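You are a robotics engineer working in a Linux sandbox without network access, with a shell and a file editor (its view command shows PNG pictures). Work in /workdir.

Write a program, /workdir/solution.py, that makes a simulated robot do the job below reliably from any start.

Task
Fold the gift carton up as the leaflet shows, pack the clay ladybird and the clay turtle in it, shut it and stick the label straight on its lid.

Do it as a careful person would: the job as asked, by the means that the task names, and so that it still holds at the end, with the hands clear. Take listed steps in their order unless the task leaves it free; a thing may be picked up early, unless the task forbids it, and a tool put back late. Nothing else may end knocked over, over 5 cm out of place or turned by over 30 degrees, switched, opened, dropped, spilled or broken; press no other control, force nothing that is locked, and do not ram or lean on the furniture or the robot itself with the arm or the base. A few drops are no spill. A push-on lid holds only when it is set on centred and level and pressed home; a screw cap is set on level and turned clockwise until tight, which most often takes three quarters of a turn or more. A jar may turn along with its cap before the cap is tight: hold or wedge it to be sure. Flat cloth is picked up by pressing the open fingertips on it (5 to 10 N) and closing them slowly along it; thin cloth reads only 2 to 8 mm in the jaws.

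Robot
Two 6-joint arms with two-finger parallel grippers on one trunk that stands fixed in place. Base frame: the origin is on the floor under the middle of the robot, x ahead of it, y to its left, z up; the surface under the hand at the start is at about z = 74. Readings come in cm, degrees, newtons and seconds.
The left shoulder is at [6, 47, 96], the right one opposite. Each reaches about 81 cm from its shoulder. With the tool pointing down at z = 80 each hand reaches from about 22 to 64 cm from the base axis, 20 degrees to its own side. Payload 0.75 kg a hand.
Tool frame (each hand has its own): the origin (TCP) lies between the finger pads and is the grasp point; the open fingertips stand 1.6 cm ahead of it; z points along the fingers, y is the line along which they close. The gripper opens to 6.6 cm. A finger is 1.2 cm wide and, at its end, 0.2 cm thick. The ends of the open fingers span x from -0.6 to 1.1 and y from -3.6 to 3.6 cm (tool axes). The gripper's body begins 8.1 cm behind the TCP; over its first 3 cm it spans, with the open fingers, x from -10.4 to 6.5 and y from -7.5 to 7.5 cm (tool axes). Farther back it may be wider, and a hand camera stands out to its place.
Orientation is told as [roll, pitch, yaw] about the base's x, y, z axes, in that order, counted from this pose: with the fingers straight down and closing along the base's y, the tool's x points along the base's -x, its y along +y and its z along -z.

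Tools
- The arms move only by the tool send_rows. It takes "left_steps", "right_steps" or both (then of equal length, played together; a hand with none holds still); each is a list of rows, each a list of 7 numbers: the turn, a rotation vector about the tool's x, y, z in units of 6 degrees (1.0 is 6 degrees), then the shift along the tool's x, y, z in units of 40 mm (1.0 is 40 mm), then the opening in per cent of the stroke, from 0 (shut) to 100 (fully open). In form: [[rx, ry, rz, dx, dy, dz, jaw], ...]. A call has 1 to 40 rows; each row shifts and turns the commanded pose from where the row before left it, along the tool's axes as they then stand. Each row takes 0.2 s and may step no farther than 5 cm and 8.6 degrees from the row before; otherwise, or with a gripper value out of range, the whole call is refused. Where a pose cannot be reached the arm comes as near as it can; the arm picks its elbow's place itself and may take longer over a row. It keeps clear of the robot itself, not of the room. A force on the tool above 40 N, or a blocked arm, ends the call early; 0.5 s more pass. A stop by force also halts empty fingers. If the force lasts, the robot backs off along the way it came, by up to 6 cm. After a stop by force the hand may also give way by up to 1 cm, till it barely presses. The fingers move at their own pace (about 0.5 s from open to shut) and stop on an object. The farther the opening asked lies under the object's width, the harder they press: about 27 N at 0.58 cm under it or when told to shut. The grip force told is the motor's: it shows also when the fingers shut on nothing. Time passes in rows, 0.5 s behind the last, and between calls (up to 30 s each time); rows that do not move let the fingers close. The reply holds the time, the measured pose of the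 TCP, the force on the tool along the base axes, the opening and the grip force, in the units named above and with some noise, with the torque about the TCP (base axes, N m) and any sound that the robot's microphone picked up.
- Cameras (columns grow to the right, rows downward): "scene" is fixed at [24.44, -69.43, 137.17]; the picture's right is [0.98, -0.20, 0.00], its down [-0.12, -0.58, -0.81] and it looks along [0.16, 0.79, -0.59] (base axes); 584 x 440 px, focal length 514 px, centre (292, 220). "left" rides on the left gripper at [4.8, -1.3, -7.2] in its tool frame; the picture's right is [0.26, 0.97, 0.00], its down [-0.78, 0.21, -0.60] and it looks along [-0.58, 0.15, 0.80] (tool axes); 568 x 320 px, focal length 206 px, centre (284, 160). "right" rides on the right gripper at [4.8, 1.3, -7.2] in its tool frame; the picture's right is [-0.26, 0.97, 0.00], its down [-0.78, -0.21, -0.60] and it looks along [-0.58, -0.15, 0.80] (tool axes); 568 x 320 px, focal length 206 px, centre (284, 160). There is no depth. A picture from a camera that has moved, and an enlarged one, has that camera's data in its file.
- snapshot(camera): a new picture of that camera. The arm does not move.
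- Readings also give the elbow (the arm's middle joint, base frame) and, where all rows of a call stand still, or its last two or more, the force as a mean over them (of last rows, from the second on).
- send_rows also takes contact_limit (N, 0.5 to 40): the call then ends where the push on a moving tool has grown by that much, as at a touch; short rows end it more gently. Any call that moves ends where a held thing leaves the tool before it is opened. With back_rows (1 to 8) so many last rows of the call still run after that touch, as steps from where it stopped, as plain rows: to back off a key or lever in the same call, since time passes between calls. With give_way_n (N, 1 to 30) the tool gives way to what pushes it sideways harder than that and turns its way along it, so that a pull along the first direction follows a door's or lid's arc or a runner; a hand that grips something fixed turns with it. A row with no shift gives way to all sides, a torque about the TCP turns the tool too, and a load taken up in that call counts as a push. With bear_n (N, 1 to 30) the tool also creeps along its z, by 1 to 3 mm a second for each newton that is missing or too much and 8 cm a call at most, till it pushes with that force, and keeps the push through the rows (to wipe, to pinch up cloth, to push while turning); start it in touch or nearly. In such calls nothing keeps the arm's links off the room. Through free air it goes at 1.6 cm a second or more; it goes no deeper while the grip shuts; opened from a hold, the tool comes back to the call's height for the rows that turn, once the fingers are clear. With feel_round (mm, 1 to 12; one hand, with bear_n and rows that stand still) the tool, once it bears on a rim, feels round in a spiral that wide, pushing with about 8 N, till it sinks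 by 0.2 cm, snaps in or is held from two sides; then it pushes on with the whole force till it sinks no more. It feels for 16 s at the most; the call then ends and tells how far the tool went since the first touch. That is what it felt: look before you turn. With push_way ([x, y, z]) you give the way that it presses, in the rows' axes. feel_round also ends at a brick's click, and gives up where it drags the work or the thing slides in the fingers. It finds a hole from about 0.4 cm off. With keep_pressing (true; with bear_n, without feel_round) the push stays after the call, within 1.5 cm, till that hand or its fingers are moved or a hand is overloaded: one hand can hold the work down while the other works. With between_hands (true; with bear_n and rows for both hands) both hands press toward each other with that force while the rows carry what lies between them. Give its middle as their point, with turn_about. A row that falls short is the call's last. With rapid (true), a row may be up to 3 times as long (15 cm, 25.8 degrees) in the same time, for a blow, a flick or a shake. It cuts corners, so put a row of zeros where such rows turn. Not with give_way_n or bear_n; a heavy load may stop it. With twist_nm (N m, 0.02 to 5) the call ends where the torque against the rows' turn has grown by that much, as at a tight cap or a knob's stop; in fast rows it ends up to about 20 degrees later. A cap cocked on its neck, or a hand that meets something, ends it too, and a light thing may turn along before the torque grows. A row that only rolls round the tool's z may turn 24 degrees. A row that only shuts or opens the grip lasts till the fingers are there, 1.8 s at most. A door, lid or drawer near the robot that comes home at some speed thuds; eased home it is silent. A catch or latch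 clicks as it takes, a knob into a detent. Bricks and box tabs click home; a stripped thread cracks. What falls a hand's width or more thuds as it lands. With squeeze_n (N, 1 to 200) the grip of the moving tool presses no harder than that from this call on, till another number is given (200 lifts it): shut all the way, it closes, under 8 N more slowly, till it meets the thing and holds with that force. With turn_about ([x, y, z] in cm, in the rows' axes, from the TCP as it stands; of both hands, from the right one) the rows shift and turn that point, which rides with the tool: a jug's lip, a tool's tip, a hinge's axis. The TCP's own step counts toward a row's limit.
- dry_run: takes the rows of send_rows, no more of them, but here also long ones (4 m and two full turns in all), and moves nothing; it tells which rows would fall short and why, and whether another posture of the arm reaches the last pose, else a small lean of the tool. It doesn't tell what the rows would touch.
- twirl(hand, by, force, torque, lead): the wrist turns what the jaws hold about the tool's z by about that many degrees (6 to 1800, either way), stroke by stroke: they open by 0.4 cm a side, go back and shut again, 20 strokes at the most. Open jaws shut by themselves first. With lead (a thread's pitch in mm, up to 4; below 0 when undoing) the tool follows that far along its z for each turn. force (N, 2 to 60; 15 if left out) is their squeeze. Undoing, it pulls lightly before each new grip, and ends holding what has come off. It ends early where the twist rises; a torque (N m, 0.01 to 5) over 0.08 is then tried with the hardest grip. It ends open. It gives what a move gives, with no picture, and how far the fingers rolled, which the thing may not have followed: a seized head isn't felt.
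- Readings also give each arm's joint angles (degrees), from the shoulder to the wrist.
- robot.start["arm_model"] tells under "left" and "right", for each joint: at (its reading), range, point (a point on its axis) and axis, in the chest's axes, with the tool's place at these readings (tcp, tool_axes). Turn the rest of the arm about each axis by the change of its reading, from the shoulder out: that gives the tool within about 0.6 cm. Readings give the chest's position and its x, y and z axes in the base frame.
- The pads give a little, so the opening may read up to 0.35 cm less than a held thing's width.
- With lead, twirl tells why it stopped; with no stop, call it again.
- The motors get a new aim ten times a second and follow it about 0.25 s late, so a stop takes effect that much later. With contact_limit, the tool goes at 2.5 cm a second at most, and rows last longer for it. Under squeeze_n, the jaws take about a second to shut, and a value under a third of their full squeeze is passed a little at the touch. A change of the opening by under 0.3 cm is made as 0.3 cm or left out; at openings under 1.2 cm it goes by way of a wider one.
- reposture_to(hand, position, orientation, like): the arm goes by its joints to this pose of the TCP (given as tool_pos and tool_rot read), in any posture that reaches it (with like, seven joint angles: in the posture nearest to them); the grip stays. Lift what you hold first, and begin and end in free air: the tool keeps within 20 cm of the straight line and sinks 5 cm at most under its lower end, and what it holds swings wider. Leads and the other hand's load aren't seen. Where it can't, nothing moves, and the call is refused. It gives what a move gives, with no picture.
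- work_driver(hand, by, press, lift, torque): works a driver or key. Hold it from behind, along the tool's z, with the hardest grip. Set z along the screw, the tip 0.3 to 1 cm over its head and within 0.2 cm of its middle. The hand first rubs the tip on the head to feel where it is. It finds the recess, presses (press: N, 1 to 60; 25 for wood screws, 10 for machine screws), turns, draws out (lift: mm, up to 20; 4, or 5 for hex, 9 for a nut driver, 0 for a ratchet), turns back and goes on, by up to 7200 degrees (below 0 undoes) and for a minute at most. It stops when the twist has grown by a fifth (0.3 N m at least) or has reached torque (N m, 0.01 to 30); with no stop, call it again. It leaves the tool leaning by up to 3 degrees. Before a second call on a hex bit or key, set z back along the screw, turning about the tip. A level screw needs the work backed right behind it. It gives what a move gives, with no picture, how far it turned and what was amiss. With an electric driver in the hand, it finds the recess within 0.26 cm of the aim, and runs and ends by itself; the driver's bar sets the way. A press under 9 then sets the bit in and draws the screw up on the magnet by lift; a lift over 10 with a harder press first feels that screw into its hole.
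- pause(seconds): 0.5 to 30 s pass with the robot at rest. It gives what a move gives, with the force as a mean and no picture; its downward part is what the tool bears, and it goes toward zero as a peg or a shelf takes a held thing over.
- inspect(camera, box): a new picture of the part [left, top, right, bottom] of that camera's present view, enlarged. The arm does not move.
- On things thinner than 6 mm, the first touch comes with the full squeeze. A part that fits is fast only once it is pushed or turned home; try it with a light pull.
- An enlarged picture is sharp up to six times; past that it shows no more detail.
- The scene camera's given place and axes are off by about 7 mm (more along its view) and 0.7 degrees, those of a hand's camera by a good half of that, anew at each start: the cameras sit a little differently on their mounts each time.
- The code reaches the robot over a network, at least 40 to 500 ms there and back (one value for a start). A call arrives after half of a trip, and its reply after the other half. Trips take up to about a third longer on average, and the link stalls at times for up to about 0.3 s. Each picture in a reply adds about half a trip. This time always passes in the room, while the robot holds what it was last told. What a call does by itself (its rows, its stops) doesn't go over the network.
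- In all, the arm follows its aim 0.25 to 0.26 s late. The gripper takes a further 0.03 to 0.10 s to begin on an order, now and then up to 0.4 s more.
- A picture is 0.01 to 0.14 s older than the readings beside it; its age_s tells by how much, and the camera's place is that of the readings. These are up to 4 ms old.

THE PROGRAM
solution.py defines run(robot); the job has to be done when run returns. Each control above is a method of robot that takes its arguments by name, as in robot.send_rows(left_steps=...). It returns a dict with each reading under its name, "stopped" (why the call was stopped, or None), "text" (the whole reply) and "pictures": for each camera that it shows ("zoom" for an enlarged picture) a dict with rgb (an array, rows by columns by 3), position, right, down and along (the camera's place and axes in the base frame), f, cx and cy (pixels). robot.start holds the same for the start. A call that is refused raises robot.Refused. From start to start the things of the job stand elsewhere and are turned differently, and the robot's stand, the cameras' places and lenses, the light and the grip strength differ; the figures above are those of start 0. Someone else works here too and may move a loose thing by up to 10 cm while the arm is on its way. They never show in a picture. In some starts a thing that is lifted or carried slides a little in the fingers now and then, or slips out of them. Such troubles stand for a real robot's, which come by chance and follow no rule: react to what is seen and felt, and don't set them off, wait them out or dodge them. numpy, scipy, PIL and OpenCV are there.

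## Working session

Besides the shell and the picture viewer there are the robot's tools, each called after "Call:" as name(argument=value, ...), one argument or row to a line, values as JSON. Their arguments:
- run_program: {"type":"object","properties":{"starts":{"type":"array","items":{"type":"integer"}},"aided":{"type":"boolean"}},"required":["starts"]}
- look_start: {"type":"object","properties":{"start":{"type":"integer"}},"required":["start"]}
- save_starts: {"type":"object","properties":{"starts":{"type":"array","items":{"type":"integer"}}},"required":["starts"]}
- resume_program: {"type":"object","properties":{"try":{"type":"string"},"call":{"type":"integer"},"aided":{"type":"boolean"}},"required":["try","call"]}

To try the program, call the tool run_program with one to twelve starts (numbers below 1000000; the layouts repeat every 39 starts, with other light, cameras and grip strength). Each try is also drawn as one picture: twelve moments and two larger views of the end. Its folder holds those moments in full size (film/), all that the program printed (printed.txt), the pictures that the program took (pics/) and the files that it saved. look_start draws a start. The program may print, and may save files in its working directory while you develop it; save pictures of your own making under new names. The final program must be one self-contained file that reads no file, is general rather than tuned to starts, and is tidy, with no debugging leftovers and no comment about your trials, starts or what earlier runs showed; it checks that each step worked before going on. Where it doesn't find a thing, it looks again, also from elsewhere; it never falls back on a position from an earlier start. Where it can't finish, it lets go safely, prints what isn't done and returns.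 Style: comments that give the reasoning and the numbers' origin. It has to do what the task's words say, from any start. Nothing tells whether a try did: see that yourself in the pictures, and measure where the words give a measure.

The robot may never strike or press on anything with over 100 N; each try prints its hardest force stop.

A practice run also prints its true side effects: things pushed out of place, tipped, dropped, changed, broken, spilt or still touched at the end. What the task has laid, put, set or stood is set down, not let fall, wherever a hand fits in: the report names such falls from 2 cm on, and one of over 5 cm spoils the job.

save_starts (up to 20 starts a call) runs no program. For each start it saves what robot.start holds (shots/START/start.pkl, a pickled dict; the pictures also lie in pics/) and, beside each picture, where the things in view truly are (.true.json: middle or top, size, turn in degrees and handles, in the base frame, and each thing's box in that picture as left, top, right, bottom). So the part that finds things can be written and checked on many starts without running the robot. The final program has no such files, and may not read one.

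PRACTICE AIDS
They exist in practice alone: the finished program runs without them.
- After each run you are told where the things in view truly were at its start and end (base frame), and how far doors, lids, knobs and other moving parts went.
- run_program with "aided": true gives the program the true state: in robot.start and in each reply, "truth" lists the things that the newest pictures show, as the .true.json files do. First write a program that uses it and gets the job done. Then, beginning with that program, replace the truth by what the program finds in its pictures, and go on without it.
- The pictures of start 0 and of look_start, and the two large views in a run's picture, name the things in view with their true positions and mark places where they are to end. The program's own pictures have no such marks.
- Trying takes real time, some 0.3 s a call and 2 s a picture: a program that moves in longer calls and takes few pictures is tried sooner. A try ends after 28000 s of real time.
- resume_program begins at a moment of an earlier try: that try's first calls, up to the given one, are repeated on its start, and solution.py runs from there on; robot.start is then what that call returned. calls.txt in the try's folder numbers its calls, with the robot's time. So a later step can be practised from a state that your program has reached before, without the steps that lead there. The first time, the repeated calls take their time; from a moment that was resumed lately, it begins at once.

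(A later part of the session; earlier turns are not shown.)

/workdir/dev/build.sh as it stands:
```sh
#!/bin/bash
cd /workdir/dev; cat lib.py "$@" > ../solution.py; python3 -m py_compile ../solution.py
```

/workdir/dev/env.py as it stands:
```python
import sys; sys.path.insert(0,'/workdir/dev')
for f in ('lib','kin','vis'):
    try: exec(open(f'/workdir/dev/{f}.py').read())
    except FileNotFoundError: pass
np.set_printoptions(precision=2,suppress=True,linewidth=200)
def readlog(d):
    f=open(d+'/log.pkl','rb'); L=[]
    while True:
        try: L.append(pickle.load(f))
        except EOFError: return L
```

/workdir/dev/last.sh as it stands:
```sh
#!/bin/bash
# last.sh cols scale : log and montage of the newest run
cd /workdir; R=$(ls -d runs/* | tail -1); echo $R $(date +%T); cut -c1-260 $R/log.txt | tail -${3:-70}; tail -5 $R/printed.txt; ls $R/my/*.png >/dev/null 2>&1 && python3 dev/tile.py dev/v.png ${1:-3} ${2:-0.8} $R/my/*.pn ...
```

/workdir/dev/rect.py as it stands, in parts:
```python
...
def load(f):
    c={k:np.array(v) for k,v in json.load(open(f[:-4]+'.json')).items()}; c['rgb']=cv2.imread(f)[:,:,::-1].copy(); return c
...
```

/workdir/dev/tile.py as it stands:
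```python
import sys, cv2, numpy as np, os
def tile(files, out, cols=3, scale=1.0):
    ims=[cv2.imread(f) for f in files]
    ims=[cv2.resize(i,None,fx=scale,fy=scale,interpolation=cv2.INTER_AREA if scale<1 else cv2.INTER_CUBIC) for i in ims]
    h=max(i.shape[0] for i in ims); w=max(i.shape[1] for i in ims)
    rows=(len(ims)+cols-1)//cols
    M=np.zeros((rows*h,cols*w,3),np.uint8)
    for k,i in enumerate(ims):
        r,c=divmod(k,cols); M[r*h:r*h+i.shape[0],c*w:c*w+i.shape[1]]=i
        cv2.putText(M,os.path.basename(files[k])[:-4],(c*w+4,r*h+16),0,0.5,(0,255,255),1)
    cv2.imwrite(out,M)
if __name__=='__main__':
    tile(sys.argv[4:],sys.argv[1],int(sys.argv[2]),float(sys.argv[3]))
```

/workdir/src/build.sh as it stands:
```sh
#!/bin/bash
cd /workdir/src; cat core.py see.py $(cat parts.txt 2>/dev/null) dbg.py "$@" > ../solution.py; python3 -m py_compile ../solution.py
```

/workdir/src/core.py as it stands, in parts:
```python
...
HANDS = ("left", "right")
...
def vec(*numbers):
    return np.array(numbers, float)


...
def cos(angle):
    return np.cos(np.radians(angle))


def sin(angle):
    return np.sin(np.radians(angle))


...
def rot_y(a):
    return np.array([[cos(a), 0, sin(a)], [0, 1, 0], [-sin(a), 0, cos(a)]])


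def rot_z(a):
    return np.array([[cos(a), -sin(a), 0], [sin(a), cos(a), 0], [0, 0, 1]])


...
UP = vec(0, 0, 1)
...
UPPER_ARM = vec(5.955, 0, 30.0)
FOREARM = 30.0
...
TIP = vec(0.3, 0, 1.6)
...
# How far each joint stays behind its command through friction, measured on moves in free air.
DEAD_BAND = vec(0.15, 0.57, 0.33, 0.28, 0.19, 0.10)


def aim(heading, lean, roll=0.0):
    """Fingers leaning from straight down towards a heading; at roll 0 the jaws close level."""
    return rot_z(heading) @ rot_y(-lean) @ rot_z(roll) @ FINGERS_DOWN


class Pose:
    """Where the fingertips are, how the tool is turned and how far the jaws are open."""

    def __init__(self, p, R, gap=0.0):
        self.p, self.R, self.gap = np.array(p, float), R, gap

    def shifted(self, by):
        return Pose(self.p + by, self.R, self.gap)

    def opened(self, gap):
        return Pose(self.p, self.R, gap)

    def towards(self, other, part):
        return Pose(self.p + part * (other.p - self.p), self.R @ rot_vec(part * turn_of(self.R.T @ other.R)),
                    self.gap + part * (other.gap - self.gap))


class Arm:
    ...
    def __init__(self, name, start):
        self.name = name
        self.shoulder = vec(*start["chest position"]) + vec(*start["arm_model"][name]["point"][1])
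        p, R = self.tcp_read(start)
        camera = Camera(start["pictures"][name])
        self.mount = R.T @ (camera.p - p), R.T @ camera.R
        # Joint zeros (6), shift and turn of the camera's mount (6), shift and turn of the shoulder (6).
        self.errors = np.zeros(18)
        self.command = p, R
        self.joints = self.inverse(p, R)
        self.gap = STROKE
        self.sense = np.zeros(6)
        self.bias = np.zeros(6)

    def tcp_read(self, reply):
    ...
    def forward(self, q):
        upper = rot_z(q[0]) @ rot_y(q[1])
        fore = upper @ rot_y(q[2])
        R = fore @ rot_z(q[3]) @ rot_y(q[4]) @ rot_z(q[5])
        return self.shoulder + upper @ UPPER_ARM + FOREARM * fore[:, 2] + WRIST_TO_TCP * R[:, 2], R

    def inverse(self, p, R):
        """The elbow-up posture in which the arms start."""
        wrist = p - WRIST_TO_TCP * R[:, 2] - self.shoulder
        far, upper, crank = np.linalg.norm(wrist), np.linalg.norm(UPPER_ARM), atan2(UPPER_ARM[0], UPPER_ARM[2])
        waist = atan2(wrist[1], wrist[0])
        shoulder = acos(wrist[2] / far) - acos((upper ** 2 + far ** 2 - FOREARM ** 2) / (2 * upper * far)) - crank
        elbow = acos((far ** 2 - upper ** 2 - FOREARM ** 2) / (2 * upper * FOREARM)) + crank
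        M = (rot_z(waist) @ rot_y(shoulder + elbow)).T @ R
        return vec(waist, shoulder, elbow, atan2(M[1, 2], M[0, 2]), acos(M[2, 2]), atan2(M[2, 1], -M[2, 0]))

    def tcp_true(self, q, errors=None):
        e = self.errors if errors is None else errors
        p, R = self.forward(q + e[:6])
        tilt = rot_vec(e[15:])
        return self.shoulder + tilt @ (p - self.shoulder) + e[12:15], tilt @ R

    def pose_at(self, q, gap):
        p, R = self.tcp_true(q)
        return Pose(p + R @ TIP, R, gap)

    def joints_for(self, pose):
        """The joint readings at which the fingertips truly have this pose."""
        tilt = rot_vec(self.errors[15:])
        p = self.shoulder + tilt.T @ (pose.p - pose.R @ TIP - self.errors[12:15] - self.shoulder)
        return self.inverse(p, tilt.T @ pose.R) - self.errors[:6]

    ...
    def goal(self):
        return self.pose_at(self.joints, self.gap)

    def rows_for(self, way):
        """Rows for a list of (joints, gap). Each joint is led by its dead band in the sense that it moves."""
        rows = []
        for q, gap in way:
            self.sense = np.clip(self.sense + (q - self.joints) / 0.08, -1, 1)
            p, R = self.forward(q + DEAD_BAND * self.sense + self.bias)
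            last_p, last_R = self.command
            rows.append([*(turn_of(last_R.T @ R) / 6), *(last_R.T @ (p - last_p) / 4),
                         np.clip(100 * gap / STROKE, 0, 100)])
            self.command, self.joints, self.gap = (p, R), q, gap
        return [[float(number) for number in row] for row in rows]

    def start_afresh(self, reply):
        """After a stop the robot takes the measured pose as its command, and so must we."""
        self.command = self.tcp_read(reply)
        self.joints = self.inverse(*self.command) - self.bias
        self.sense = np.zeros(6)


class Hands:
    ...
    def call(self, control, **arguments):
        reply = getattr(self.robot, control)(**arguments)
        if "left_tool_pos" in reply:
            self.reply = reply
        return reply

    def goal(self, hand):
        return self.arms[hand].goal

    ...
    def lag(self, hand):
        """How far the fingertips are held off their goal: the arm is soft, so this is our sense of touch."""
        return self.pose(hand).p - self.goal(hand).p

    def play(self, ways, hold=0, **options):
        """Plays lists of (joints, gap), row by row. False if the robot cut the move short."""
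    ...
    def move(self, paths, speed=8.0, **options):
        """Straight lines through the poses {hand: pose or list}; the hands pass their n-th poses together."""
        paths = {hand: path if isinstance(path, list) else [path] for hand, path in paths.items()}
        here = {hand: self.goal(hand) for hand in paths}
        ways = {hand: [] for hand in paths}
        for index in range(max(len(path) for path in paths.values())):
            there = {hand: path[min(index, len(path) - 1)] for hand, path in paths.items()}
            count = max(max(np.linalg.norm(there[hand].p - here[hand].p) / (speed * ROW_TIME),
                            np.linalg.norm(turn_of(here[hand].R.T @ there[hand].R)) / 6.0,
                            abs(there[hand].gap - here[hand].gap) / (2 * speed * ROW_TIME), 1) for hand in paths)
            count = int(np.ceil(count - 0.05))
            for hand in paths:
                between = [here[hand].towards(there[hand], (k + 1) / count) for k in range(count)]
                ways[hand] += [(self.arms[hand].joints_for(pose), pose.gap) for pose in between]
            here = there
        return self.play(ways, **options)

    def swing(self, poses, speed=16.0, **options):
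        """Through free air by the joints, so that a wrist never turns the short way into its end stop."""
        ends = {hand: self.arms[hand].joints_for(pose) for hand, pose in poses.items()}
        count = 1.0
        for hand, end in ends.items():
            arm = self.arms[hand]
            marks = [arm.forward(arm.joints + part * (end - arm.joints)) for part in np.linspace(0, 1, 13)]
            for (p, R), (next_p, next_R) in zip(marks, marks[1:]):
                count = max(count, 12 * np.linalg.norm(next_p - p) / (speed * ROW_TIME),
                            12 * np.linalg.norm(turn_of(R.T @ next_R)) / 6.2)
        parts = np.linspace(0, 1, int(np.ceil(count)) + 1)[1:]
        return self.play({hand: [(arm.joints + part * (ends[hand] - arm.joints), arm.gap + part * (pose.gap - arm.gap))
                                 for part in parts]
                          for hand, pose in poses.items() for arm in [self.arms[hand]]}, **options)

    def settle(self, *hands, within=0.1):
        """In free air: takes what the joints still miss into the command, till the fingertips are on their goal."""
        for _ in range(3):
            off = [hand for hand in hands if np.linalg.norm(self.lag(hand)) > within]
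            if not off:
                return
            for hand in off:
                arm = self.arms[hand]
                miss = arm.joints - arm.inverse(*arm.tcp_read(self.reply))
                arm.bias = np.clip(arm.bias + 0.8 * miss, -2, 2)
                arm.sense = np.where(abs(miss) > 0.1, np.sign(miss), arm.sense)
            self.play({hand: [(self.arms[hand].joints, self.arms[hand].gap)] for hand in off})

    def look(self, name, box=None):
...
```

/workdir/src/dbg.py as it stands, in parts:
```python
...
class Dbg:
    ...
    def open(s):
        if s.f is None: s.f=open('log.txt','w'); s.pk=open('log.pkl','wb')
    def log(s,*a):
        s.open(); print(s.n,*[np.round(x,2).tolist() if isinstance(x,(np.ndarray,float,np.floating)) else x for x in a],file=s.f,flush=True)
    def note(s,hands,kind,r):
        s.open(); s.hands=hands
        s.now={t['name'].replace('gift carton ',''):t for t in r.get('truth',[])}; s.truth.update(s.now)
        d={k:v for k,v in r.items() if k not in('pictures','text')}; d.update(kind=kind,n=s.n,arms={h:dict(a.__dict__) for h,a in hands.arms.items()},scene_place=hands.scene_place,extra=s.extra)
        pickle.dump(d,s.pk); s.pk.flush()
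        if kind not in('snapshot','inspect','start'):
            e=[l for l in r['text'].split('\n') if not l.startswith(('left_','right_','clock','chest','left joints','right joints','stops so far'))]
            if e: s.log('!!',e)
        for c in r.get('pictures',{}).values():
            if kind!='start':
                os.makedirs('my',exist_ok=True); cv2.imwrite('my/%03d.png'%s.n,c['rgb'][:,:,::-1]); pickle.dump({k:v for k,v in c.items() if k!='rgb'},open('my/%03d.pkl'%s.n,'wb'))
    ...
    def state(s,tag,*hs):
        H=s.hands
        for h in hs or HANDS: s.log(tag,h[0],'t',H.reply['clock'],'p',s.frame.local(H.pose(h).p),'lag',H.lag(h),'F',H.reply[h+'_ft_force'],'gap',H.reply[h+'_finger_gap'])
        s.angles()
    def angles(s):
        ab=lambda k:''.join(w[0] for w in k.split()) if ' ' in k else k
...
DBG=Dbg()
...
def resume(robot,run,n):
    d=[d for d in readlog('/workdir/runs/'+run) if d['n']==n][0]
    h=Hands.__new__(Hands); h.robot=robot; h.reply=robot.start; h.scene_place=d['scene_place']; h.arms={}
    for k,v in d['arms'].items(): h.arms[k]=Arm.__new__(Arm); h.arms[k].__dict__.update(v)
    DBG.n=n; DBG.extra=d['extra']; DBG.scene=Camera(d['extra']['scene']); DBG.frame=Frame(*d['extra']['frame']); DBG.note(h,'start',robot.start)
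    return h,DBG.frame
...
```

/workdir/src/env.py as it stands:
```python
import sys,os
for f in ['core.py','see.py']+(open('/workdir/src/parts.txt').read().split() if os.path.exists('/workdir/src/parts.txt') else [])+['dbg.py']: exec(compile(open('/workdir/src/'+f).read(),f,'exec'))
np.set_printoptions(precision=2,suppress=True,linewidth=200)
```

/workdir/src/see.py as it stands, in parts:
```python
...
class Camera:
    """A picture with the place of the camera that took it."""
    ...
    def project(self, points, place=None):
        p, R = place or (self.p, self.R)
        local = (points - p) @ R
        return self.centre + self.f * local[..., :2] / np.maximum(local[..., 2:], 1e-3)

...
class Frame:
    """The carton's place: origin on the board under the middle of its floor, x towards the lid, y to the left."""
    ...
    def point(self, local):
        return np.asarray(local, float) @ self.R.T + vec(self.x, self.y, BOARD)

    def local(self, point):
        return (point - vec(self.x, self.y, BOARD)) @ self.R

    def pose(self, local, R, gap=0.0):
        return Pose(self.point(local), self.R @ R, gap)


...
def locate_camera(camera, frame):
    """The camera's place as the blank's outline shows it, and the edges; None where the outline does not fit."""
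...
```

```bash
/workdir/dev/last.sh
```

```text
runs/009_start3 08:30:21
25 over l t 67.5 p [-2.52, 22.15, 3.18] lag [-0.02, -0.35, 0.18] F [1.8, -1.4, 3.2] gap 0.0
25 over r t 67.5 p [0.01, -0.25, 2.94] lag [0.01, -0.25, -0.06] F [-4.1, -7.4, 4.6] gap 0.0
25       [[33.5, 0.1, 74.7], -90.0, 0]
26 near l t 69.2 p [-2.49, 22.21, 1.1] lag [0.01, -0.29, 0.1] F [-4.4, 1.8, 5.0] gap 0.0
26 near r t 69.2 p [-0.03, -0.11, 1.2] lag [-0.03, -0.11, -0.1] F [-4.0, -7.5, 2.6] gap 0.0
26       [[33.5, 0.1, 74.7], -90.0, 0]
28 settled l t 71.1 p [-2.52, 22.56, 1.02] lag [-0.02, 0.06, 0.02] F [4.6, -1.4, -8.9] gap 0.0
28 settled r t 71.1 p [0.06, 0.02, 1.23] lag [0.06, 0.02, -0.07] F [-3.9, -6.0, 3.7] gap 0.0
28       [[33.5, 0.1, 74.7], -90.0, 0]
29 z0.50 l t 72.3 p [-2.45, 22.61, 0.53] lag [0.05, 0.11, 0.03] F [-4.0, 2.3, 5.4] gap 0.0
29 z0.50 r t 72.3 p [0.09, 0.03, 0.71] lag [0.09, 0.03, -0.09] F [-3.7, -7.1, 4.9] gap 0.0
29       [[33.5, 0.1, 74.7], -90.0, 0]
30 z0.25 l t 73.3 p [-2.45, 22.59, 0.41] lag [0.05, 0.09, 0.16] F [-4.9, 0.8, 5.4] gap 0.0
30 z0.25 r t 73.3 p [0.09, 0.04, 0.53] lag [0.09, 0.04, -0.02] F [-4.1, -7.3, 4.8] gap 0.0
30       [[33.5, 0.1, 74.7], -90.0, 0]
31 z0.00 l t 74.5 p [-2.39, 22.59, 0.0] lag [0.11, 0.09, 0.0] F [-2.9, 1.0, 5.1] gap 0.0
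31 z0.00 r t 74.5 p [0.15, 0.15, 0.48] lag [0.15, 0.15, 0.18] F [-4.3, -8.1, 6.5] gap 0.0
31       [[33.5, 0.1, 74.7], -90.0, 0]
32 z-0.25 l t 75.6 p [-2.32, 22.45, -0.02] lag [0.18, -0.05, 0.23] F [-3.9, 1.2, 9.3] gap 0.0
32 z-0.25 r t 75.6 p [0.24, 0.3, 0.47] lag [0.24, 0.3, 0.42] F [-3.6, -9.5, 11.4] gap 0.0
32       [[33.6, 0.3, 74.7], -90.0, 0]
33 press r t 77.0 p [0.46, 0.71, 0.44] lag [0.46, 0.7, 1.34] F [-7.3, -10.7, 19.0] gap 0.0
33       [[33.8, 0.6, 74.7], -90.0, 0]
36 y21.5 l t 79.3 p [-2.27, 21.74, -0.05] lag [0.23, 0.24, 0.05] F [-2.8, 2.4, -3.4] gap 0.0
36       [[33.8, 0.7, 74.7], -90.0, 0]
37 y21.0 l t 80.5 p [-2.2, 21.28, -0.03] lag [0.31, 0.28, 0.07] F [-3.3, 4.2, 0.6] gap 0.0
37       [[33.8, 0.7, 74.7], -90.0, 0]
38 y20.5 l t 81.7 p [-1.76, 21.29, -0.03] lag [0.74, 0.78, 0.07] F [-4.0, 9.6, 10.7] gap 0.0
38       [[33.8, 0.7, 74.7], -90.0, 0]
39 y20.0 l t 82.9 p [-1.38, 21.28, -0.01] lag [1.13, 1.27, 0.09] F [-4.2, 15.9, 14.1] gap 0.0
39       [[33.8, 0.7, 74.7], -90.0, 0]
40 y19.5 l t 84.1 p [-1.11, 21.19, -0.04] lag [1.4, 1.68, 0.06] F [-5.9, 20.2, 15.1] gap 0.0
40       [[33.9, 0.6, 74.7], -90.0, 0]
41 y19.0 l t 85.3 p [-0.99, 20.73, -0.02] lag [1.53, 1.72, 0.08] F [-4.6, 19.9, 14.2] gap 0.0
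41       [[34.0, 0.1, 74.7], -90.0, 0]
42 y18.5 l t 86.5 p [-0.88, 20.43, -0.04] lag [1.63, 1.92, 0.06] F [-5.2, 20.7, 15.1] gap 0.0
42       [[34.2, -0.2, 74.7], -90.0, 0]
46 z0.3 l t 88.8 p [-1.14, 20.43, -0.04] lag [1.37, 1.92, -0.34] F [5.1, 14.4, -4.8] gap 0.0
46       [[34.2, -0.2, 74.7], -90.0, 0]
47 z0.8 l t 90.0 p [-1.49, 20.41, 0.17] lag [1.03, 1.9, -0.63] F [5.6, 12.6, -9.8] gap 0.0
47      liw=1 [[34.2, -0.2, 74.7], -90.0, 0]
48 z1.5 l t 91.2 p [-1.49, 20.3, 0.98] lag [1.03, 1.79, -0.52] F [4.7, 12.3, -8.8] gap 0.0
48      liw=5 lwt=4 [[34.2, -0.2, 74.7], -90.0, 0]
49 z2.5 l t 92.6 p [-1.48, 19.99, 2.24] lag [1.03, 1.48, -0.26] F [4.6, 10.0, -5.6] gap 0.0
49      liw=11 lwt=10 [[34.2, -0.2, 74.7], -90.0, 0]
52 end l t 92.6 p [-1.48, 19.99, 2.24] lag [1.03, 1.48, -0.26] F [4.6, 10.0, -5.6] gap 0.0
52 end r t 92.6 p [0.82, 0.51, 0.44] lag [0.82, 0.5, 1.34] F [-5.4, -11.8, 19.7] gap 0.0
52      liw=11 lwt=10 [[34.2, -0.2, 74.7], -90.0, 0]
```

View /workdir/dev/v.png

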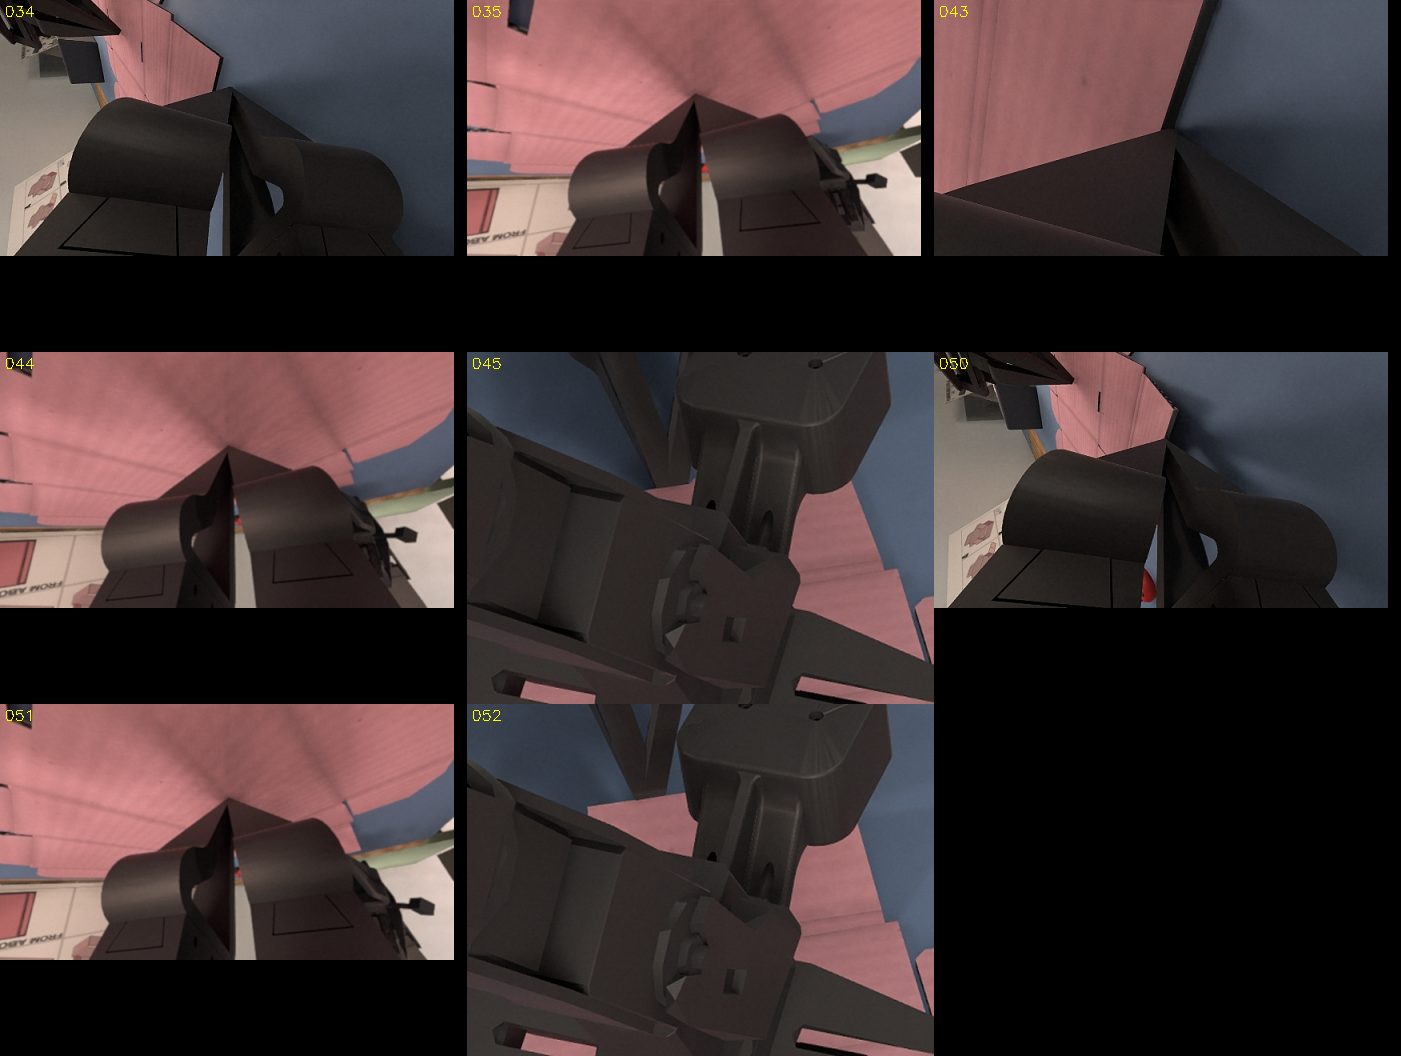

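```bash
cd /workdir
cat > dev/a5.py <<'E'
import sys; sys.path.insert(0,'/workdir/src')
from env import *
import json
ims=[]
for s in range(39):
    r=pickle.load(open(f'/workdir/shots/{s}/start.pkl','rb')); c=Camera(r['pictures']['scene']); print(s,c.p.round(),end='; ')
for s,k in ((9,'scene'),(19,'scene'),(22,'scene'),(30,'scene'),(31,'scene'),(7,'scene')):
    r=pickle.load(open(f'/workdir/shots/{s}/start.pkl','rb')); c=Camera(r['pictures'][k])
    T=[t for cc in('scene','left','right') for t in json.load(open(f'/workdir/shots/{s}/pics/000_{cc}.true.json'))['things'] if t['name']=='gift carton'][0]
    l=locate_camera(c,Frame(*T['centre'][:2],T['yaw']+90))
    if l: c.p,c.R=l[0]
    im=np.clip(c.rgb[:,:,::-1]*1.3,0,255).astype(np.uint8).copy()
    for x,z,col in ((17,83.3,(0,255,255)),(19,83.3,(0,255,0))):
        for u in c.project(np.array([[x,y,z] for y in np.arange(-40,41,2.)])): cv2.circle(im,(int(u[0]),int(u[1])),1,col,-1)
    cv2.putText(im,f'{s} {l is not None}',(5,30),0,1,(0,255,255),2); ims.append(im)
cv2.imwrite('/workdir/dev/v.png',np.vstack([np.hstack(ims[:3]),np.hstack(ims[3:])]))
E
python3 dev/a5.py
```

```text
0 [ 24. -69. 137.]; 1 [  7. 106. 171.]; 2 [ 24.  48. 161.]; 3 [ 27. -69. 140.]; 4 [ -6.  81. 135.]; 5 [ 26. -63. 149.]; 6 [ 21. -56. 154.]; 7 [-16. -50. 191.]; 8 [ 16. -64. 133.]; 9 [-26. -82. 211.]; 10 [ 19.  69. 137.]; 11 [ -9. -69. 184.]; 12 [-16. -45. 190.]; 13 [-38. -75. 206.]; 14 [-22. -60. 180.]; 15 [ 13. -79. 133.]; 16 [ 22.  90. 138.]; 17 [ 15.  92. 177.]; 18 [ 26.  78. 134.]; 19 [ 22. -85. 112.]; 20 [ 15. 109. 171.]; 21 [ -7. -31. 153.]; 22 [ -2. -43. 146.]; 23 [ -0. -41. 162.]; 24 [ 20.  84. 139.]; 25 [ -5.  27. 204.]; 26 [ -42. -155.  205.]; 27 [  8.   8. 207.]; 28 [ 17. -56. 153.]; 29 [   6. -103.  152.]; 30 [ 21.  62. 148.]; 31 [-13.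 -31. 149.]; 32 [ 21.  74. 141.]; 33 [ 21.  57. 155.]; 34 [  7. -90. 163.]; 35 [-16.  44. 152.]; 36 [ 20. -64. 146.]; 37 [ 10. -95. 165.]; 38 [-17. -64. 178.]; 
```

View /workdir/dev/v.png

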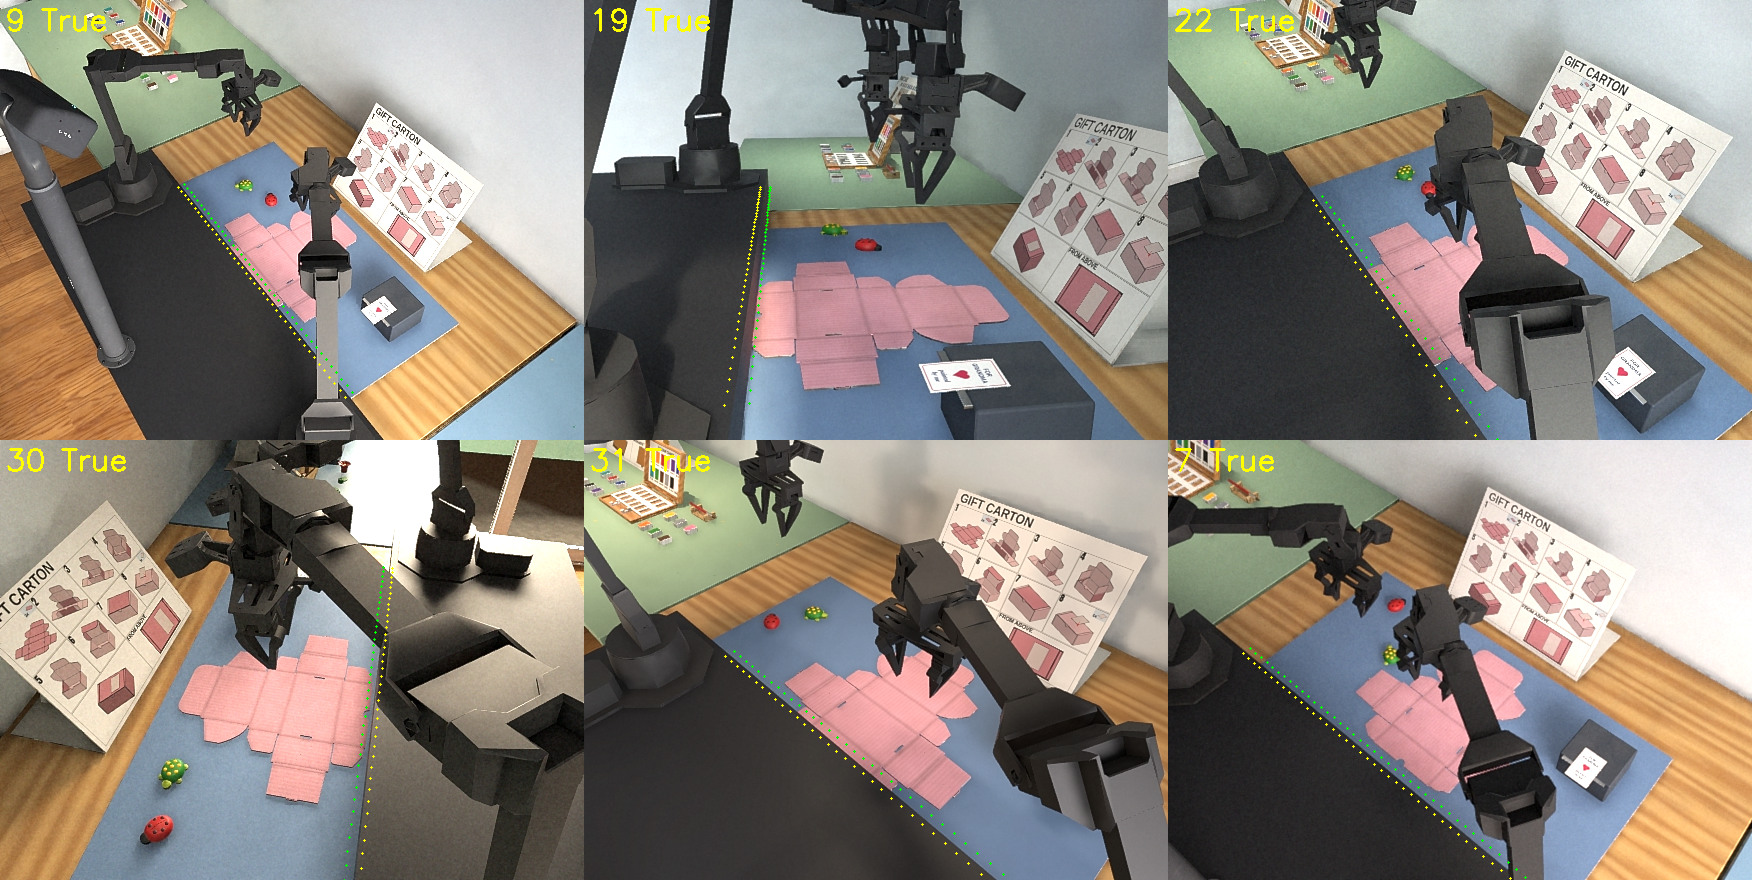

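```bash
cd /workdir
cd src; python3 - <<'E'
import re
s=open('core.py').read()
s=s.replace('''    """Where the fingertips are, how the tool is turned and how far the jaws are open."""

    def __init__(self, p, R, gap=0.0):
        self.p, self.R, self.gap = np.array(p, float), R, gap
''','''    """Where the fingertips are, how the tool is turned, how far the jaws are open, and the push (N) they give."""

    def __init__(self, p, R, gap=0.0, push=(0, 0, 0)):
        self.p, self.R, self.gap, self.push = np.array(p, float), R, gap, np.array(push, float)
''')
s=s.replace('''                    self.gap + part * (other.gap - self.gap))
''','''                    self.gap + part * (other.gap - self.gap), self.push + part * (other.push - self.push))
''')
s=s.replace('''DEAD_BAND = vec(0.15, 0.57, 0.33, 0.28, 0.19, 0.10)
''','''DEAD_BAND = vec(0.15, 0.57, 0.33, 0.28, 0.19, 0.10)
# The joints' stiffness in N m per radian. The waist and the rolling joints are by far the softest, so a plain
# command into a thing makes the fingers skid sideways; a push is therefore worked out joint by joint.
STIFFNESS = vec(43, 265, 227, 10, 37, 10)
''')
s=s.replace('''        self.sense = np.zeros(6)
        self.bias = np.zeros(6)
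''','''        self.push = np.zeros(3)
        self.sense = np.zeros(6)
        self.bias = np.zeros(6)
''')
s=s.replace('''    def inverse(self, p, R):''','''    def wind_up(self, q, push):
        """How far each joint must be commanded past its place for the fingertips to give this push."""
        upper = rot_z(q[0]) @ rot_y(q[1])
        fore = upper @ rot_y(q[2])
        elbow = self.shoulder + upper @ UPPER_ARM
        wrist = elbow + FOREARM * fore[:, 2]
        p, R = self.forward(q)
        axes = np.array([UP, upper[:, 1], upper[:, 1], fore[:, 2], (fore @ rot_z(q[3]))[:, 1], R[:, 2]])
        levers = (p + R @ TIP - np.array([self.shoulder, self.shoulder, elbow, wrist, wrist, wrist])) / 100
        return np.degrees(np.cross(axes, levers) @ push / STIFFNESS)

    def inverse(self, p, R):''')
s=s.replace('''    def pose_at(self, q, gap):
        p, R = self.tcp_true(q)
        return Pose(p + R @ TIP, R, gap)''','''    def pose_at(self, q, gap, push=(0, 0, 0)):
        p, R = self.tcp_true(q)
        return Pose(p + R @ TIP, R, gap, push)''')
s=s.replace("return self.pose_at(self.joints, self.gap)","return self.pose_at(self.joints, self.gap, self.push)")
s=s.replace("(joints, gap)","(joints, gap, push)").replace("for q, gap in way:","for q, gap, push in way:")
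s=s.replace("self.sense + self.bias)","self.sense + self.bias + self.wind_up(q, push))")
s=s.replace("self.command, self.joints, self.gap = (p, R), q, gap","self.command, self.joints, self.gap, self.push = (p, R), q, gap, push")
s=s.replace('''- self.bias
        self.sense = np.zeros(6)''','''- self.bias
        self.sense, self.push = np.zeros(6), np.zeros(3)''')
s=s.replace("joints_for(pose), pose.gap) for","joints_for(pose), pose.gap, pose.push) for")
s=s.replace('''        return self.play({hand: [(arm.joints + part * (ends[hand] - arm.joints), arm.gap + part * (pose.gap - arm.gap))
                                 for part in parts]
                          for hand, pose in poses.items() for arm in [self.arms[hand]]}, **options)''','''        ways = {}
        for hand, pose in poses.items():
            q, gap = self.arms[hand].joints, self.arms[hand].gap
            ways[hand] = [(q + part * (ends[hand] - q), gap + part * (pose.gap - gap), np.zeros(3)) for part in parts]
        return self.play(ways, **options)''')
s=s.replace("self.play({hand: [(self.arms[hand].joints, self.arms[hand].gap)] for hand in off})","self.move({hand: self.goal(hand) for hand in off})")
open('core.py','w').write(s)
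s=open('see.py').read()
s=s.replace('''    def pose(self, local, R, gap=0.0):
        return Pose(self.point(local), self.R @ R, gap)''','''    def pose(self, local, R, gap=0.0, push=(0, 0, 0)):
        return Pose(self.point(local), self.R @ R, gap, self.R @ push)''')
open('see.py','w').write(s)
s=open('dbg.py').read()
s=s.replace('''        for h in hs or HANDS: s.log(tag,h[0],'t',H.reply['clock'],'p',s.frame.local(H.pose(h).p),'lag',H.lag(h),'F',H.reply[h+'_ft_force'],'gap',H.reply[h+'_finger_gap'])
        s.angles()
    def angles(s):''','''        f=lambda v,k=2:' '.join('%.*f'%(k,x) for x in v)
        s.log(tag,*['%s[%s] lag[%s] F[%s] g%.2f'%(h[0],f(s.frame.local(H.pose(h).p)),f(H.lag(h)),f(H.reply[h+'_ft_force'],0),H.reply[h+'_finger_gap']) for h in hs or HANDS],'|',s.angles())
    def angles(s):''')
s=re.sub(r"        if s.now: s.log\('    '.*\n","""        c=s.now.get('gift carton')
        return ' '.join('%s=%.0f'%(ab(k),t['now']) for k,t in sorted(s.now.items()) if 'now' in t and abs(t['now'])>.5)+(' C%.1f,%.1f,%.1f y%.0f t%.0f'%(*s.frame.local(vec(*c['centre'])),c['yaw']+90-s.frame.yaw,c['tilt']) if c else '')
""",s)
open('dbg.py','w').write(s)
E
cat > x2.py <<'E'
def run(robot):
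    H,F=resume(robot,'008_start3',24)
    Rl=aim(-90,40,90); Rr=aim(60,25,90)
    X=7.3
    H.swing({'left':F.pose((X,13.3,2),Rl),'right':F.pose((2,-3,2.3),Rr)}); H.settle('left','right')
    H.move({'left':F.pose((X,13.3,0.08),Rl),'right':F.pose((2,-3,.35),Rr)},speed=3); DBG.state('down')
    H.move({'right':F.pose((2,-3,.35),Rr,0,(0,0,-12))},speed=2); DBG.state('press','right')
    H.look('left'); H.look('right')
    def arc(a,r,push=0,out=0): return F.pose((X,8+r*cos(a)+out*sin(a),.15+r*sin(a)-out*cos(a)),Rl,0,(0,-push*cos(a),-push*sin(a)))
    H.move({'left':[arc(0,4.55,0,.07),arc(0,4.45,4,.07)]},speed=2); DBG.state('touch','left')
    for a in (10,20,30,40):
        H.move({'left':arc(a,4.45,4)},speed=2); DBG.state('a%d'%a,'left')
    H.move({'left':arc(38,5.5)},speed=2); DBG.state('off','left')
    H.move({'left':[arc(20,5.5),arc(3,5.5)]},speed=4); H.look('left')
    H.move({'left':[arc(5,3),arc(30,3,0,.25),arc(60,3,0,.25)]},speed=3); DBG.state('60','left')
    for a in (60,90,110,130,150):
        H.move({'left':[arc(b,3,0,.25) for b in (a-40,a-20,a)]},speed=3); DBG.state('to%d'%a,'left')
        H.move({'left':[arc(b,3,0,.25) for b in (a-25,a-50)]},speed=3); DBG.state('back','left')
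    H.call('pause',seconds=10); DBG.state('wait','left')
    H.look('left'); H.look('right')
E
./build.sh x2.py
```

```text
(no output)
```

Call:
resume_program(
  try="runs/008_start3",
  call=24,
  aided=true,
)

```text
start 3: the program ran to its end; ended at 122 s after 30 calls; force stops 0; side effects: gift is still touched; picture: runs/010_start3/film.png
truly, at the start (base frame, cm): gift carton middle [33.5, 0.1, 74.7], turned -90.0 degrees; clay ladybird middle [50.1, 21.9, 75.5], turned -81.0 degrees; gift carton inside top [33.9, 0.1, 74.9], turned -90.0 degrees; clay turtle middle [49.0, 34.8, 75.5], turned -90.0 degrees; label middle [43.9, -32.0, 82.1], turned -90.0 degrees; gift carton right outer wall middle [33.4, -11.2, 74.7], turned to 0.0 degrees (shut 90.0, open 0.0); gift carton right wall top middle [33.4, -14.5, 74.7], turned to -0.0 degrees (shut 90.0, open 0.0); gift carton right inner wall middle [33.4, -17.7, 74.7], turned to -0.0 degrees (shut 90.0, open 0.0); gift carton right front ear middle [25.7, -10.0, 74.7], turned to -0.0 degrees (shut 90.0, open 0.0); gift carton right back ear middle [41.1, -10.1, 74.7], turned to 0.0 degrees (shut 90.0, open 0.0); gift carton front wall middle [25.7, 0.1, 74.7], turned to 0.0 degrees (shut 90.0, open 0.0); gift carton back wall middle [41.4, 0.0, 74.7], turned to -0.0 degrees (shut 90.0, open 0.0); blue craft board middle [41.0, 0.0, 74.3], turned -90.0 degrees; gift carton left inner wall middle [33.6, 17.8, 74.7], turned to -0.0 degrees (shut 90.0, open 0.0); gift carton right lid wing middle [49.0, -9.3, 74.7], turned to 0.0 degrees (shut 90.0, open 0.0); gift carton left wall top middle [33.5, 14.6, 74.7], turned to -0.0 degrees (shut 90.0, open 0.0)
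truly, at the end (base frame, cm): gift carton middle [33.5, 0.0, 74.7], turned -90.0 degrees; clay ladybird middle [50.1, 21.9, 75.5], turned -81.0 degrees; clay turtle middle [49.0, 34.8, 75.5], turned -90.0 degrees; label middle [43.9, -32.0, 82.1], turned -90.0 degrees; gift carton left back ear middle [41.2, 10.1, 74.8], turned to 0.1 degrees (shut 90.0, open 0.0); blue craft board middle [41.0, 0.0, 74.3], turned -90.0 degrees; gift carton back wall middle [41.3, 0.0, 74.7], turned to 0.0 degrees (shut 90.0, open 0.0); gift carton right outer wall middle [33.4, -11.3, 74.7], turned to 0.0 degrees (shut 90.0, open 0.0); gift carton left outer wall middle [33.5, 11.3, 74.7], turned to 0.0 degrees (shut 90.0, open 0.0); gift carton left lid wing middle [49.1, 9.2, 74.7], turned to 0.0 degrees (shut 90.0, open 0.0); gift carton right back ear middle [41.1, -10.2, 74.7], turned to 0.0 degrees (shut 90.0, open 0.0); gift carton front wall middle [25.7, 0.1, 74.7], turned to 0.0 degrees (shut 90.0, open 0.0); gift carton left wall top middle [33.6, 14.6, 74.7], turned to -0.0 degrees (shut 90.0, open 0.0); gift carton right front ear middle [25.7, -10.1, 74.7], turned to 0.0 degrees (shut 90.0, open 0.0); gift carton right wall top middle [33.4, -14.6, 74.8], turned to -0.0 degrees (shut 90.0, open 0.0); gift carton left inner wall middle [33.6, 17.8, 74.7], turned to -0.0 degrees (shut 90.0, open 0.0)
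truly, parts that move: gift carton right outer wall turns from 90 (shut) to 0 (open) degrees: 0 at the start, 0 to 0 on the way, 0 at the end; gift carton right wall top turns from 90 (shut) to 0 (open) degrees: -0 at the start, -0 to -0 on the way, -0 at the end; gift carton right inner wall turns from 90 (shut) to 0 (open) degrees: -0 at the start, -0 to -0 on the way, -0 at the end; gift carton right front ear turns from 90 (shut) to 0 (open) degrees: -0 at the start, -0 to -0 on the way, 0 at the end; gift carton right back ear turns from 90 (shut) to 0 (open) degrees: 0 at the start, 0 to 0 on the way, 0 at the end; gift carton front wall turns from 90 (shut) to 0 (open) degrees: 0 at the start, 0 to 0 on the way, 0 at the end; gift carton back wall turns from 90 (shut) to 0 (open) degrees: -0 at the start, -0 to -0 on the way, 0 at the end; gift carton left inner wall turns from 90 (shut) to 0 (open) degrees: -0 at the start, -0 to -0 on the way, -0 at the end
```

```bash
/workdir/dev/last.sh
```

```text
runs/010_start3 08:36:19
29 down l[7.42 13.35 0.26] lag[0.12 0.05 0.18] F[-6 4 5] g0.00 r[1.84 -2.89 0.54] lag[-0.15 0.11 0.19] F[-4 -5 4] g0.00 |  C-0.0,0.1,0.1 y0 t0
30 press r[1.83 -3.05 0.18] lag[-0.17 -0.05 -0.17] F[-1 -0 11] g0.00 |  C-0.0,0.1,0.1 y0 t0
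33 touch l[7.02 11.78 0.41] lag[-0.29 -0.66 0.33] F[-6 4 5] g0.00 |  C-0.0,-0.0,0.1 y0 t0
34 a10 l[6.18 10.96 1.13] lag[-1.13 -1.41 0.21] F[8 -5 -8] g0.00 |  C-0.0,-0.0,0.1 y0 t0
35 a20 l[6.11 11.08 1.61] lag[-1.20 -1.09 -0.06] F[1 -1 -8] g0.00 |  C-0.0,-0.0,0.1 y0 t0
36 a30 l[6.17 10.90 2.22] lag[-1.13 -0.95 -0.15] F[1 -1 -7] g0.00 |  C-0.0,-0.0,0.1 y0 t0
37 a40 l[6.19 10.68 2.60] lag[-1.12 -0.72 -0.41] F[0 -0 -6] g0.00 |  C-0.0,-0.0,0.1 y0 t0
38 off l[7.24 12.50 3.35] lag[-0.06 0.17 -0.18] F[8 -6 -7] g0.00 |  C-0.0,-0.0,0.1 y0 t0
41 60 l[7.24 9.94 2.42] lag[-0.06 0.22 -0.21] F[-0 -1 -8] g0.00 |  C-0.0,-0.0,0.1 y0 t0
42 to60 l[7.27 10.04 2.37] lag[-0.02 0.32 -0.26] F[-0 0 -8] g0.00 |  C-0.0,-0.0,0.1 y0 t0
43 back l[7.35 11.08 0.56] lag[0.05 0.08 0.13] F[1 -0 4] g0.00 |  C-0.0,-0.0,0.1 y0 t0
44 to90 l[7.19 8.52 3.11] lag[-0.11 0.28 -0.04] F[-6 5 3] g0.00 |  C-0.0,-0.0,0.1 y0 t0
45 back l[7.29 10.55 2.03] lag[-0.01 0.09 0.14] F[1 -1 4] g0.00 |  C-0.0,-0.0,0.1 y0 t0
46 to110 l[7.28 7.33 3.14] lag[-0.02 0.13 0.08] F[-6 6 5] g0.00 |  C-0.0,-0.0,0.1 y0 t0
47 back l[7.20 9.83 2.53] lag[-0.10 0.11 -0.09] F[9 -6 -8] g0.00 |  C-0.0,-0.0,0.1 y0 t0
48 to130 l[7.38 6.42 2.93] lag[0.08 0.15 0.33] F[-7 6 5] g0.00 |  C-0.0,-0.0,0.1 y0 t0
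49 back l[7.29 8.97 2.86] lag[-0.01 0.20 -0.20] F[8 -6 -7] g0.00 |  C-0.0,-0.0,0.1 y0 t0
50 to150 l[7.31 5.75 2.02] lag[0.01 0.23 0.15] F[-7 5 5] g0.00 |  C-0.0,-0.0,0.1 y0 t0
51 back l[7.16 7.88 2.85] lag[-0.14 0.16 -0.30] F[9 -6 -6] g0.00 |  C-0.0,-0.0,0.1 y0 t0
52 wait l[7.18 7.91 3.04] lag[-0.11 0.19 -0.11] F[6 -4 -5] g0.00 |  C-0.0,-0.0,0.1 y0 t0
```

View /workdir/dev/v.png

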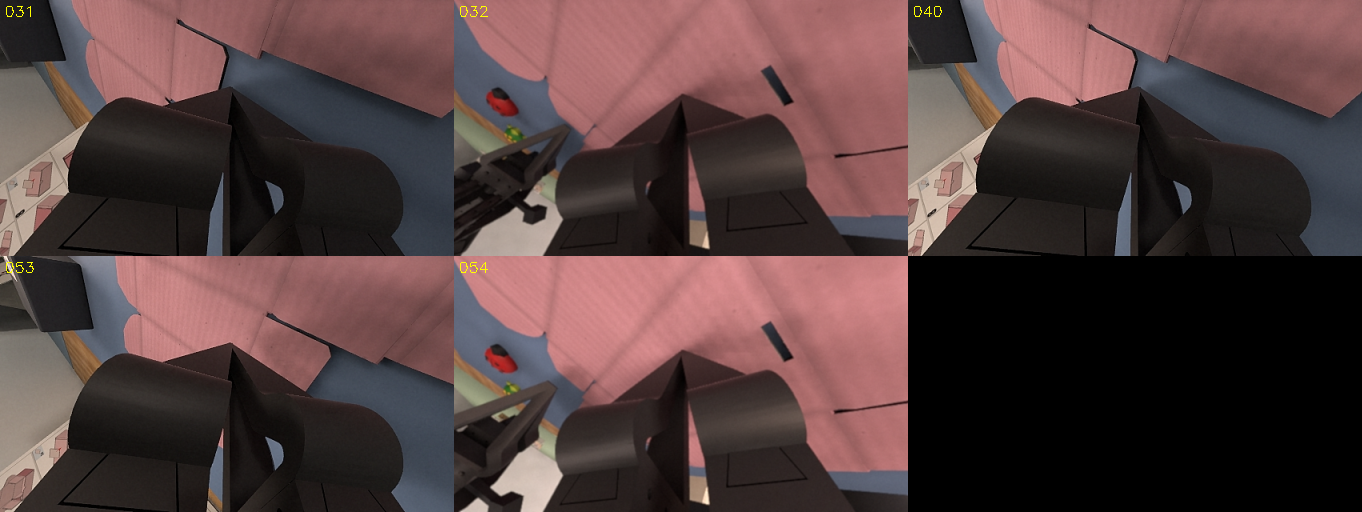

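```bash
cd /workdir/src; python3 - <<'E'
s=open('x2.py').read()
s=s.replace("F.pose((X,13.3,0.08),Rl)","F.pose((X,13.3,-.05),Rl,0,(0,0,-3))")
s=s.replace("[arc(0,4.55,0,.07),arc(0,4.45,4,.07)]","[F.pose((X,12.5,-.05),Rl,0,(0,-2,-2)),F.pose((X,12.45,-.05),Rl,0,(0,-5,-2))]")
s=s.replace("H.move({'left':[arc(20,5.5),arc(3,5.5)]},speed=4); H.look('left')","H.move({'left':[arc(20,5.5),arc(3,5.5)]},speed=4)")
open('x2.py','w').write(s)
E
./build.sh x2.py
```

```text
(no output)
```

Call:
resume_program(
  try="runs/008_start3",
  call=24,
  aided=true,
)

```text
start 3: the program ran to its end; ended at 121 s after 29 calls; force stops 0; side effects: gift is still touched; picture: runs/011_start3/film.png
truly, at the start (base frame, cm): gift carton middle [33.5, 0.1, 74.7], turned -90.0 degrees; clay ladybird middle [50.1, 21.9, 75.5], turned -81.0 degrees; gift carton inside top [33.9, 0.1, 74.9], turned -90.0 degrees; clay turtle middle [49.0, 34.8, 75.5], turned -90.0 degrees; label middle [43.9, -32.0, 82.1], turned -90.0 degrees; gift carton right outer wall middle [33.4, -11.2, 74.7], turned to 0.0 degrees (shut 90.0, open 0.0); gift carton right wall top middle [33.4, -14.5, 74.7], turned to -0.0 degrees (shut 90.0, open 0.0); gift carton right inner wall middle [33.4, -17.7, 74.7], turned to -0.0 degrees (shut 90.0, open 0.0); gift carton right front ear middle [25.7, -10.0, 74.7], turned to -0.0 degrees (shut 90.0, open 0.0); gift carton right back ear middle [41.1, -10.1, 74.7], turned to 0.0 degrees (shut 90.0, open 0.0); gift carton front wall middle [25.7, 0.1, 74.7], turned to 0.0 degrees (shut 90.0, open 0.0); gift carton back wall middle [41.4, 0.0, 74.7], turned to -0.0 degrees (shut 90.0, open 0.0); blue craft board middle [41.0, 0.0, 74.3],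 turned -90.0 degrees; gift carton left inner wall middle [33.6, 17.8, 74.7], turned to -0.0 degrees (shut 90.0, open 0.0); gift carton right lid wing middle [49.0, -9.3, 74.7], turned to 0.0 degrees (shut 90.0, open 0.0); gift carton left wall top middle [33.5, 14.6, 74.7], turned to -0.0 degrees (shut 90.0, open 0.0)
truly, at the end (base frame, cm): gift carton middle [33.5, 0.0, 74.7], turned -91.0 degrees; clay ladybird middle [50.1, 21.9, 75.5], turned -81.0 degrees; clay turtle middle [49.0, 34.8, 75.5], turned -90.0 degrees; label middle [43.9, -32.0, 82.1], turned -90.0 degrees; gift carton left back ear middle [41.3, 10.0, 74.8], turned to 0.4 degrees (shut 90.0, open 0.0); blue craft board middle [41.0, 0.0, 74.3], turned -90.0 degrees; gift carton back wall middle [41.4, -0.1, 74.7], turned to 0.0 degrees (shut 90.0, open 0.0); gift carton right outer wall middle [33.4, -11.3, 74.7], turned to 0.0 degrees (shut 90.0, open 0.0); gift carton left outer wall middle [33.6, 11.3, 74.7], turned to 0.0 degrees (shut 90.0, open 0.0); gift carton left lid wing middle [49.2, 9.1, 74.7], turned to 0.0 degrees (shut 90.0, open 0.0); gift carton right back ear middle [41.1, -10.2, 74.7], turned to 0.0 degrees (shut 90.0, open 0.0); gift carton front wall middle [25.7, 0.1, 74.7], turned to 0.0 degrees (shut 90.0, open 0.0); gift carton left wall top middle [33.7, 14.6, 74.7], turned to -0.0 degrees (shut 90.0, open 0.0); gift carton right wall top middle [33.3, -14.6, 74.8], turned to -0.0 degrees (shut 90.0, open 0.0); gift carton right front ear middle [25.7, -10.0, 74.8], turned to 0.0 degrees (shut 90.0, open 0.0); gift carton left inner wall middle [33.7, 17.8, 74.7], turned to -0.0 degrees (shut 90.0, open 0.0)
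truly, parts that move: gift carton right outer wall turns from 90 (shut) to 0 (open) degrees: 0 at the start, 0 to 0 on the way, 0 at the end; gift carton right wall top turns from 90 (shut) to 0 (open) degrees: -0 at the start, -0 to -0 on the way, -0 at the end; gift carton right inner wall turns from 90 (shut) to 0 (open) degrees: -0 at the start, -0 to -0 on the way, -0 at the end; gift carton right front ear turns from 90 (shut) to 0 (open) degrees: -0 at the start, -0 to -0 on the way, 0 at the end; gift carton right back ear turns from 90 (shut) to 0 (open) degrees: 0 at the start, 0 to 0 on the way, 0 at the end; gift carton front wall turns from 90 (shut) to 0 (open) degrees: 0 at the start, 0 to 0 on the way, 0 at the end; gift carton back wall turns from 90 (shut) to 0 (open) degrees: -0 at the start, -0 to -0 on the way, 0 at the end; gift carton left inner wall turns from 90 (shut) to 0 (open) degrees: -0 at the start, -0 to -0 on the way, -0 at the end
```

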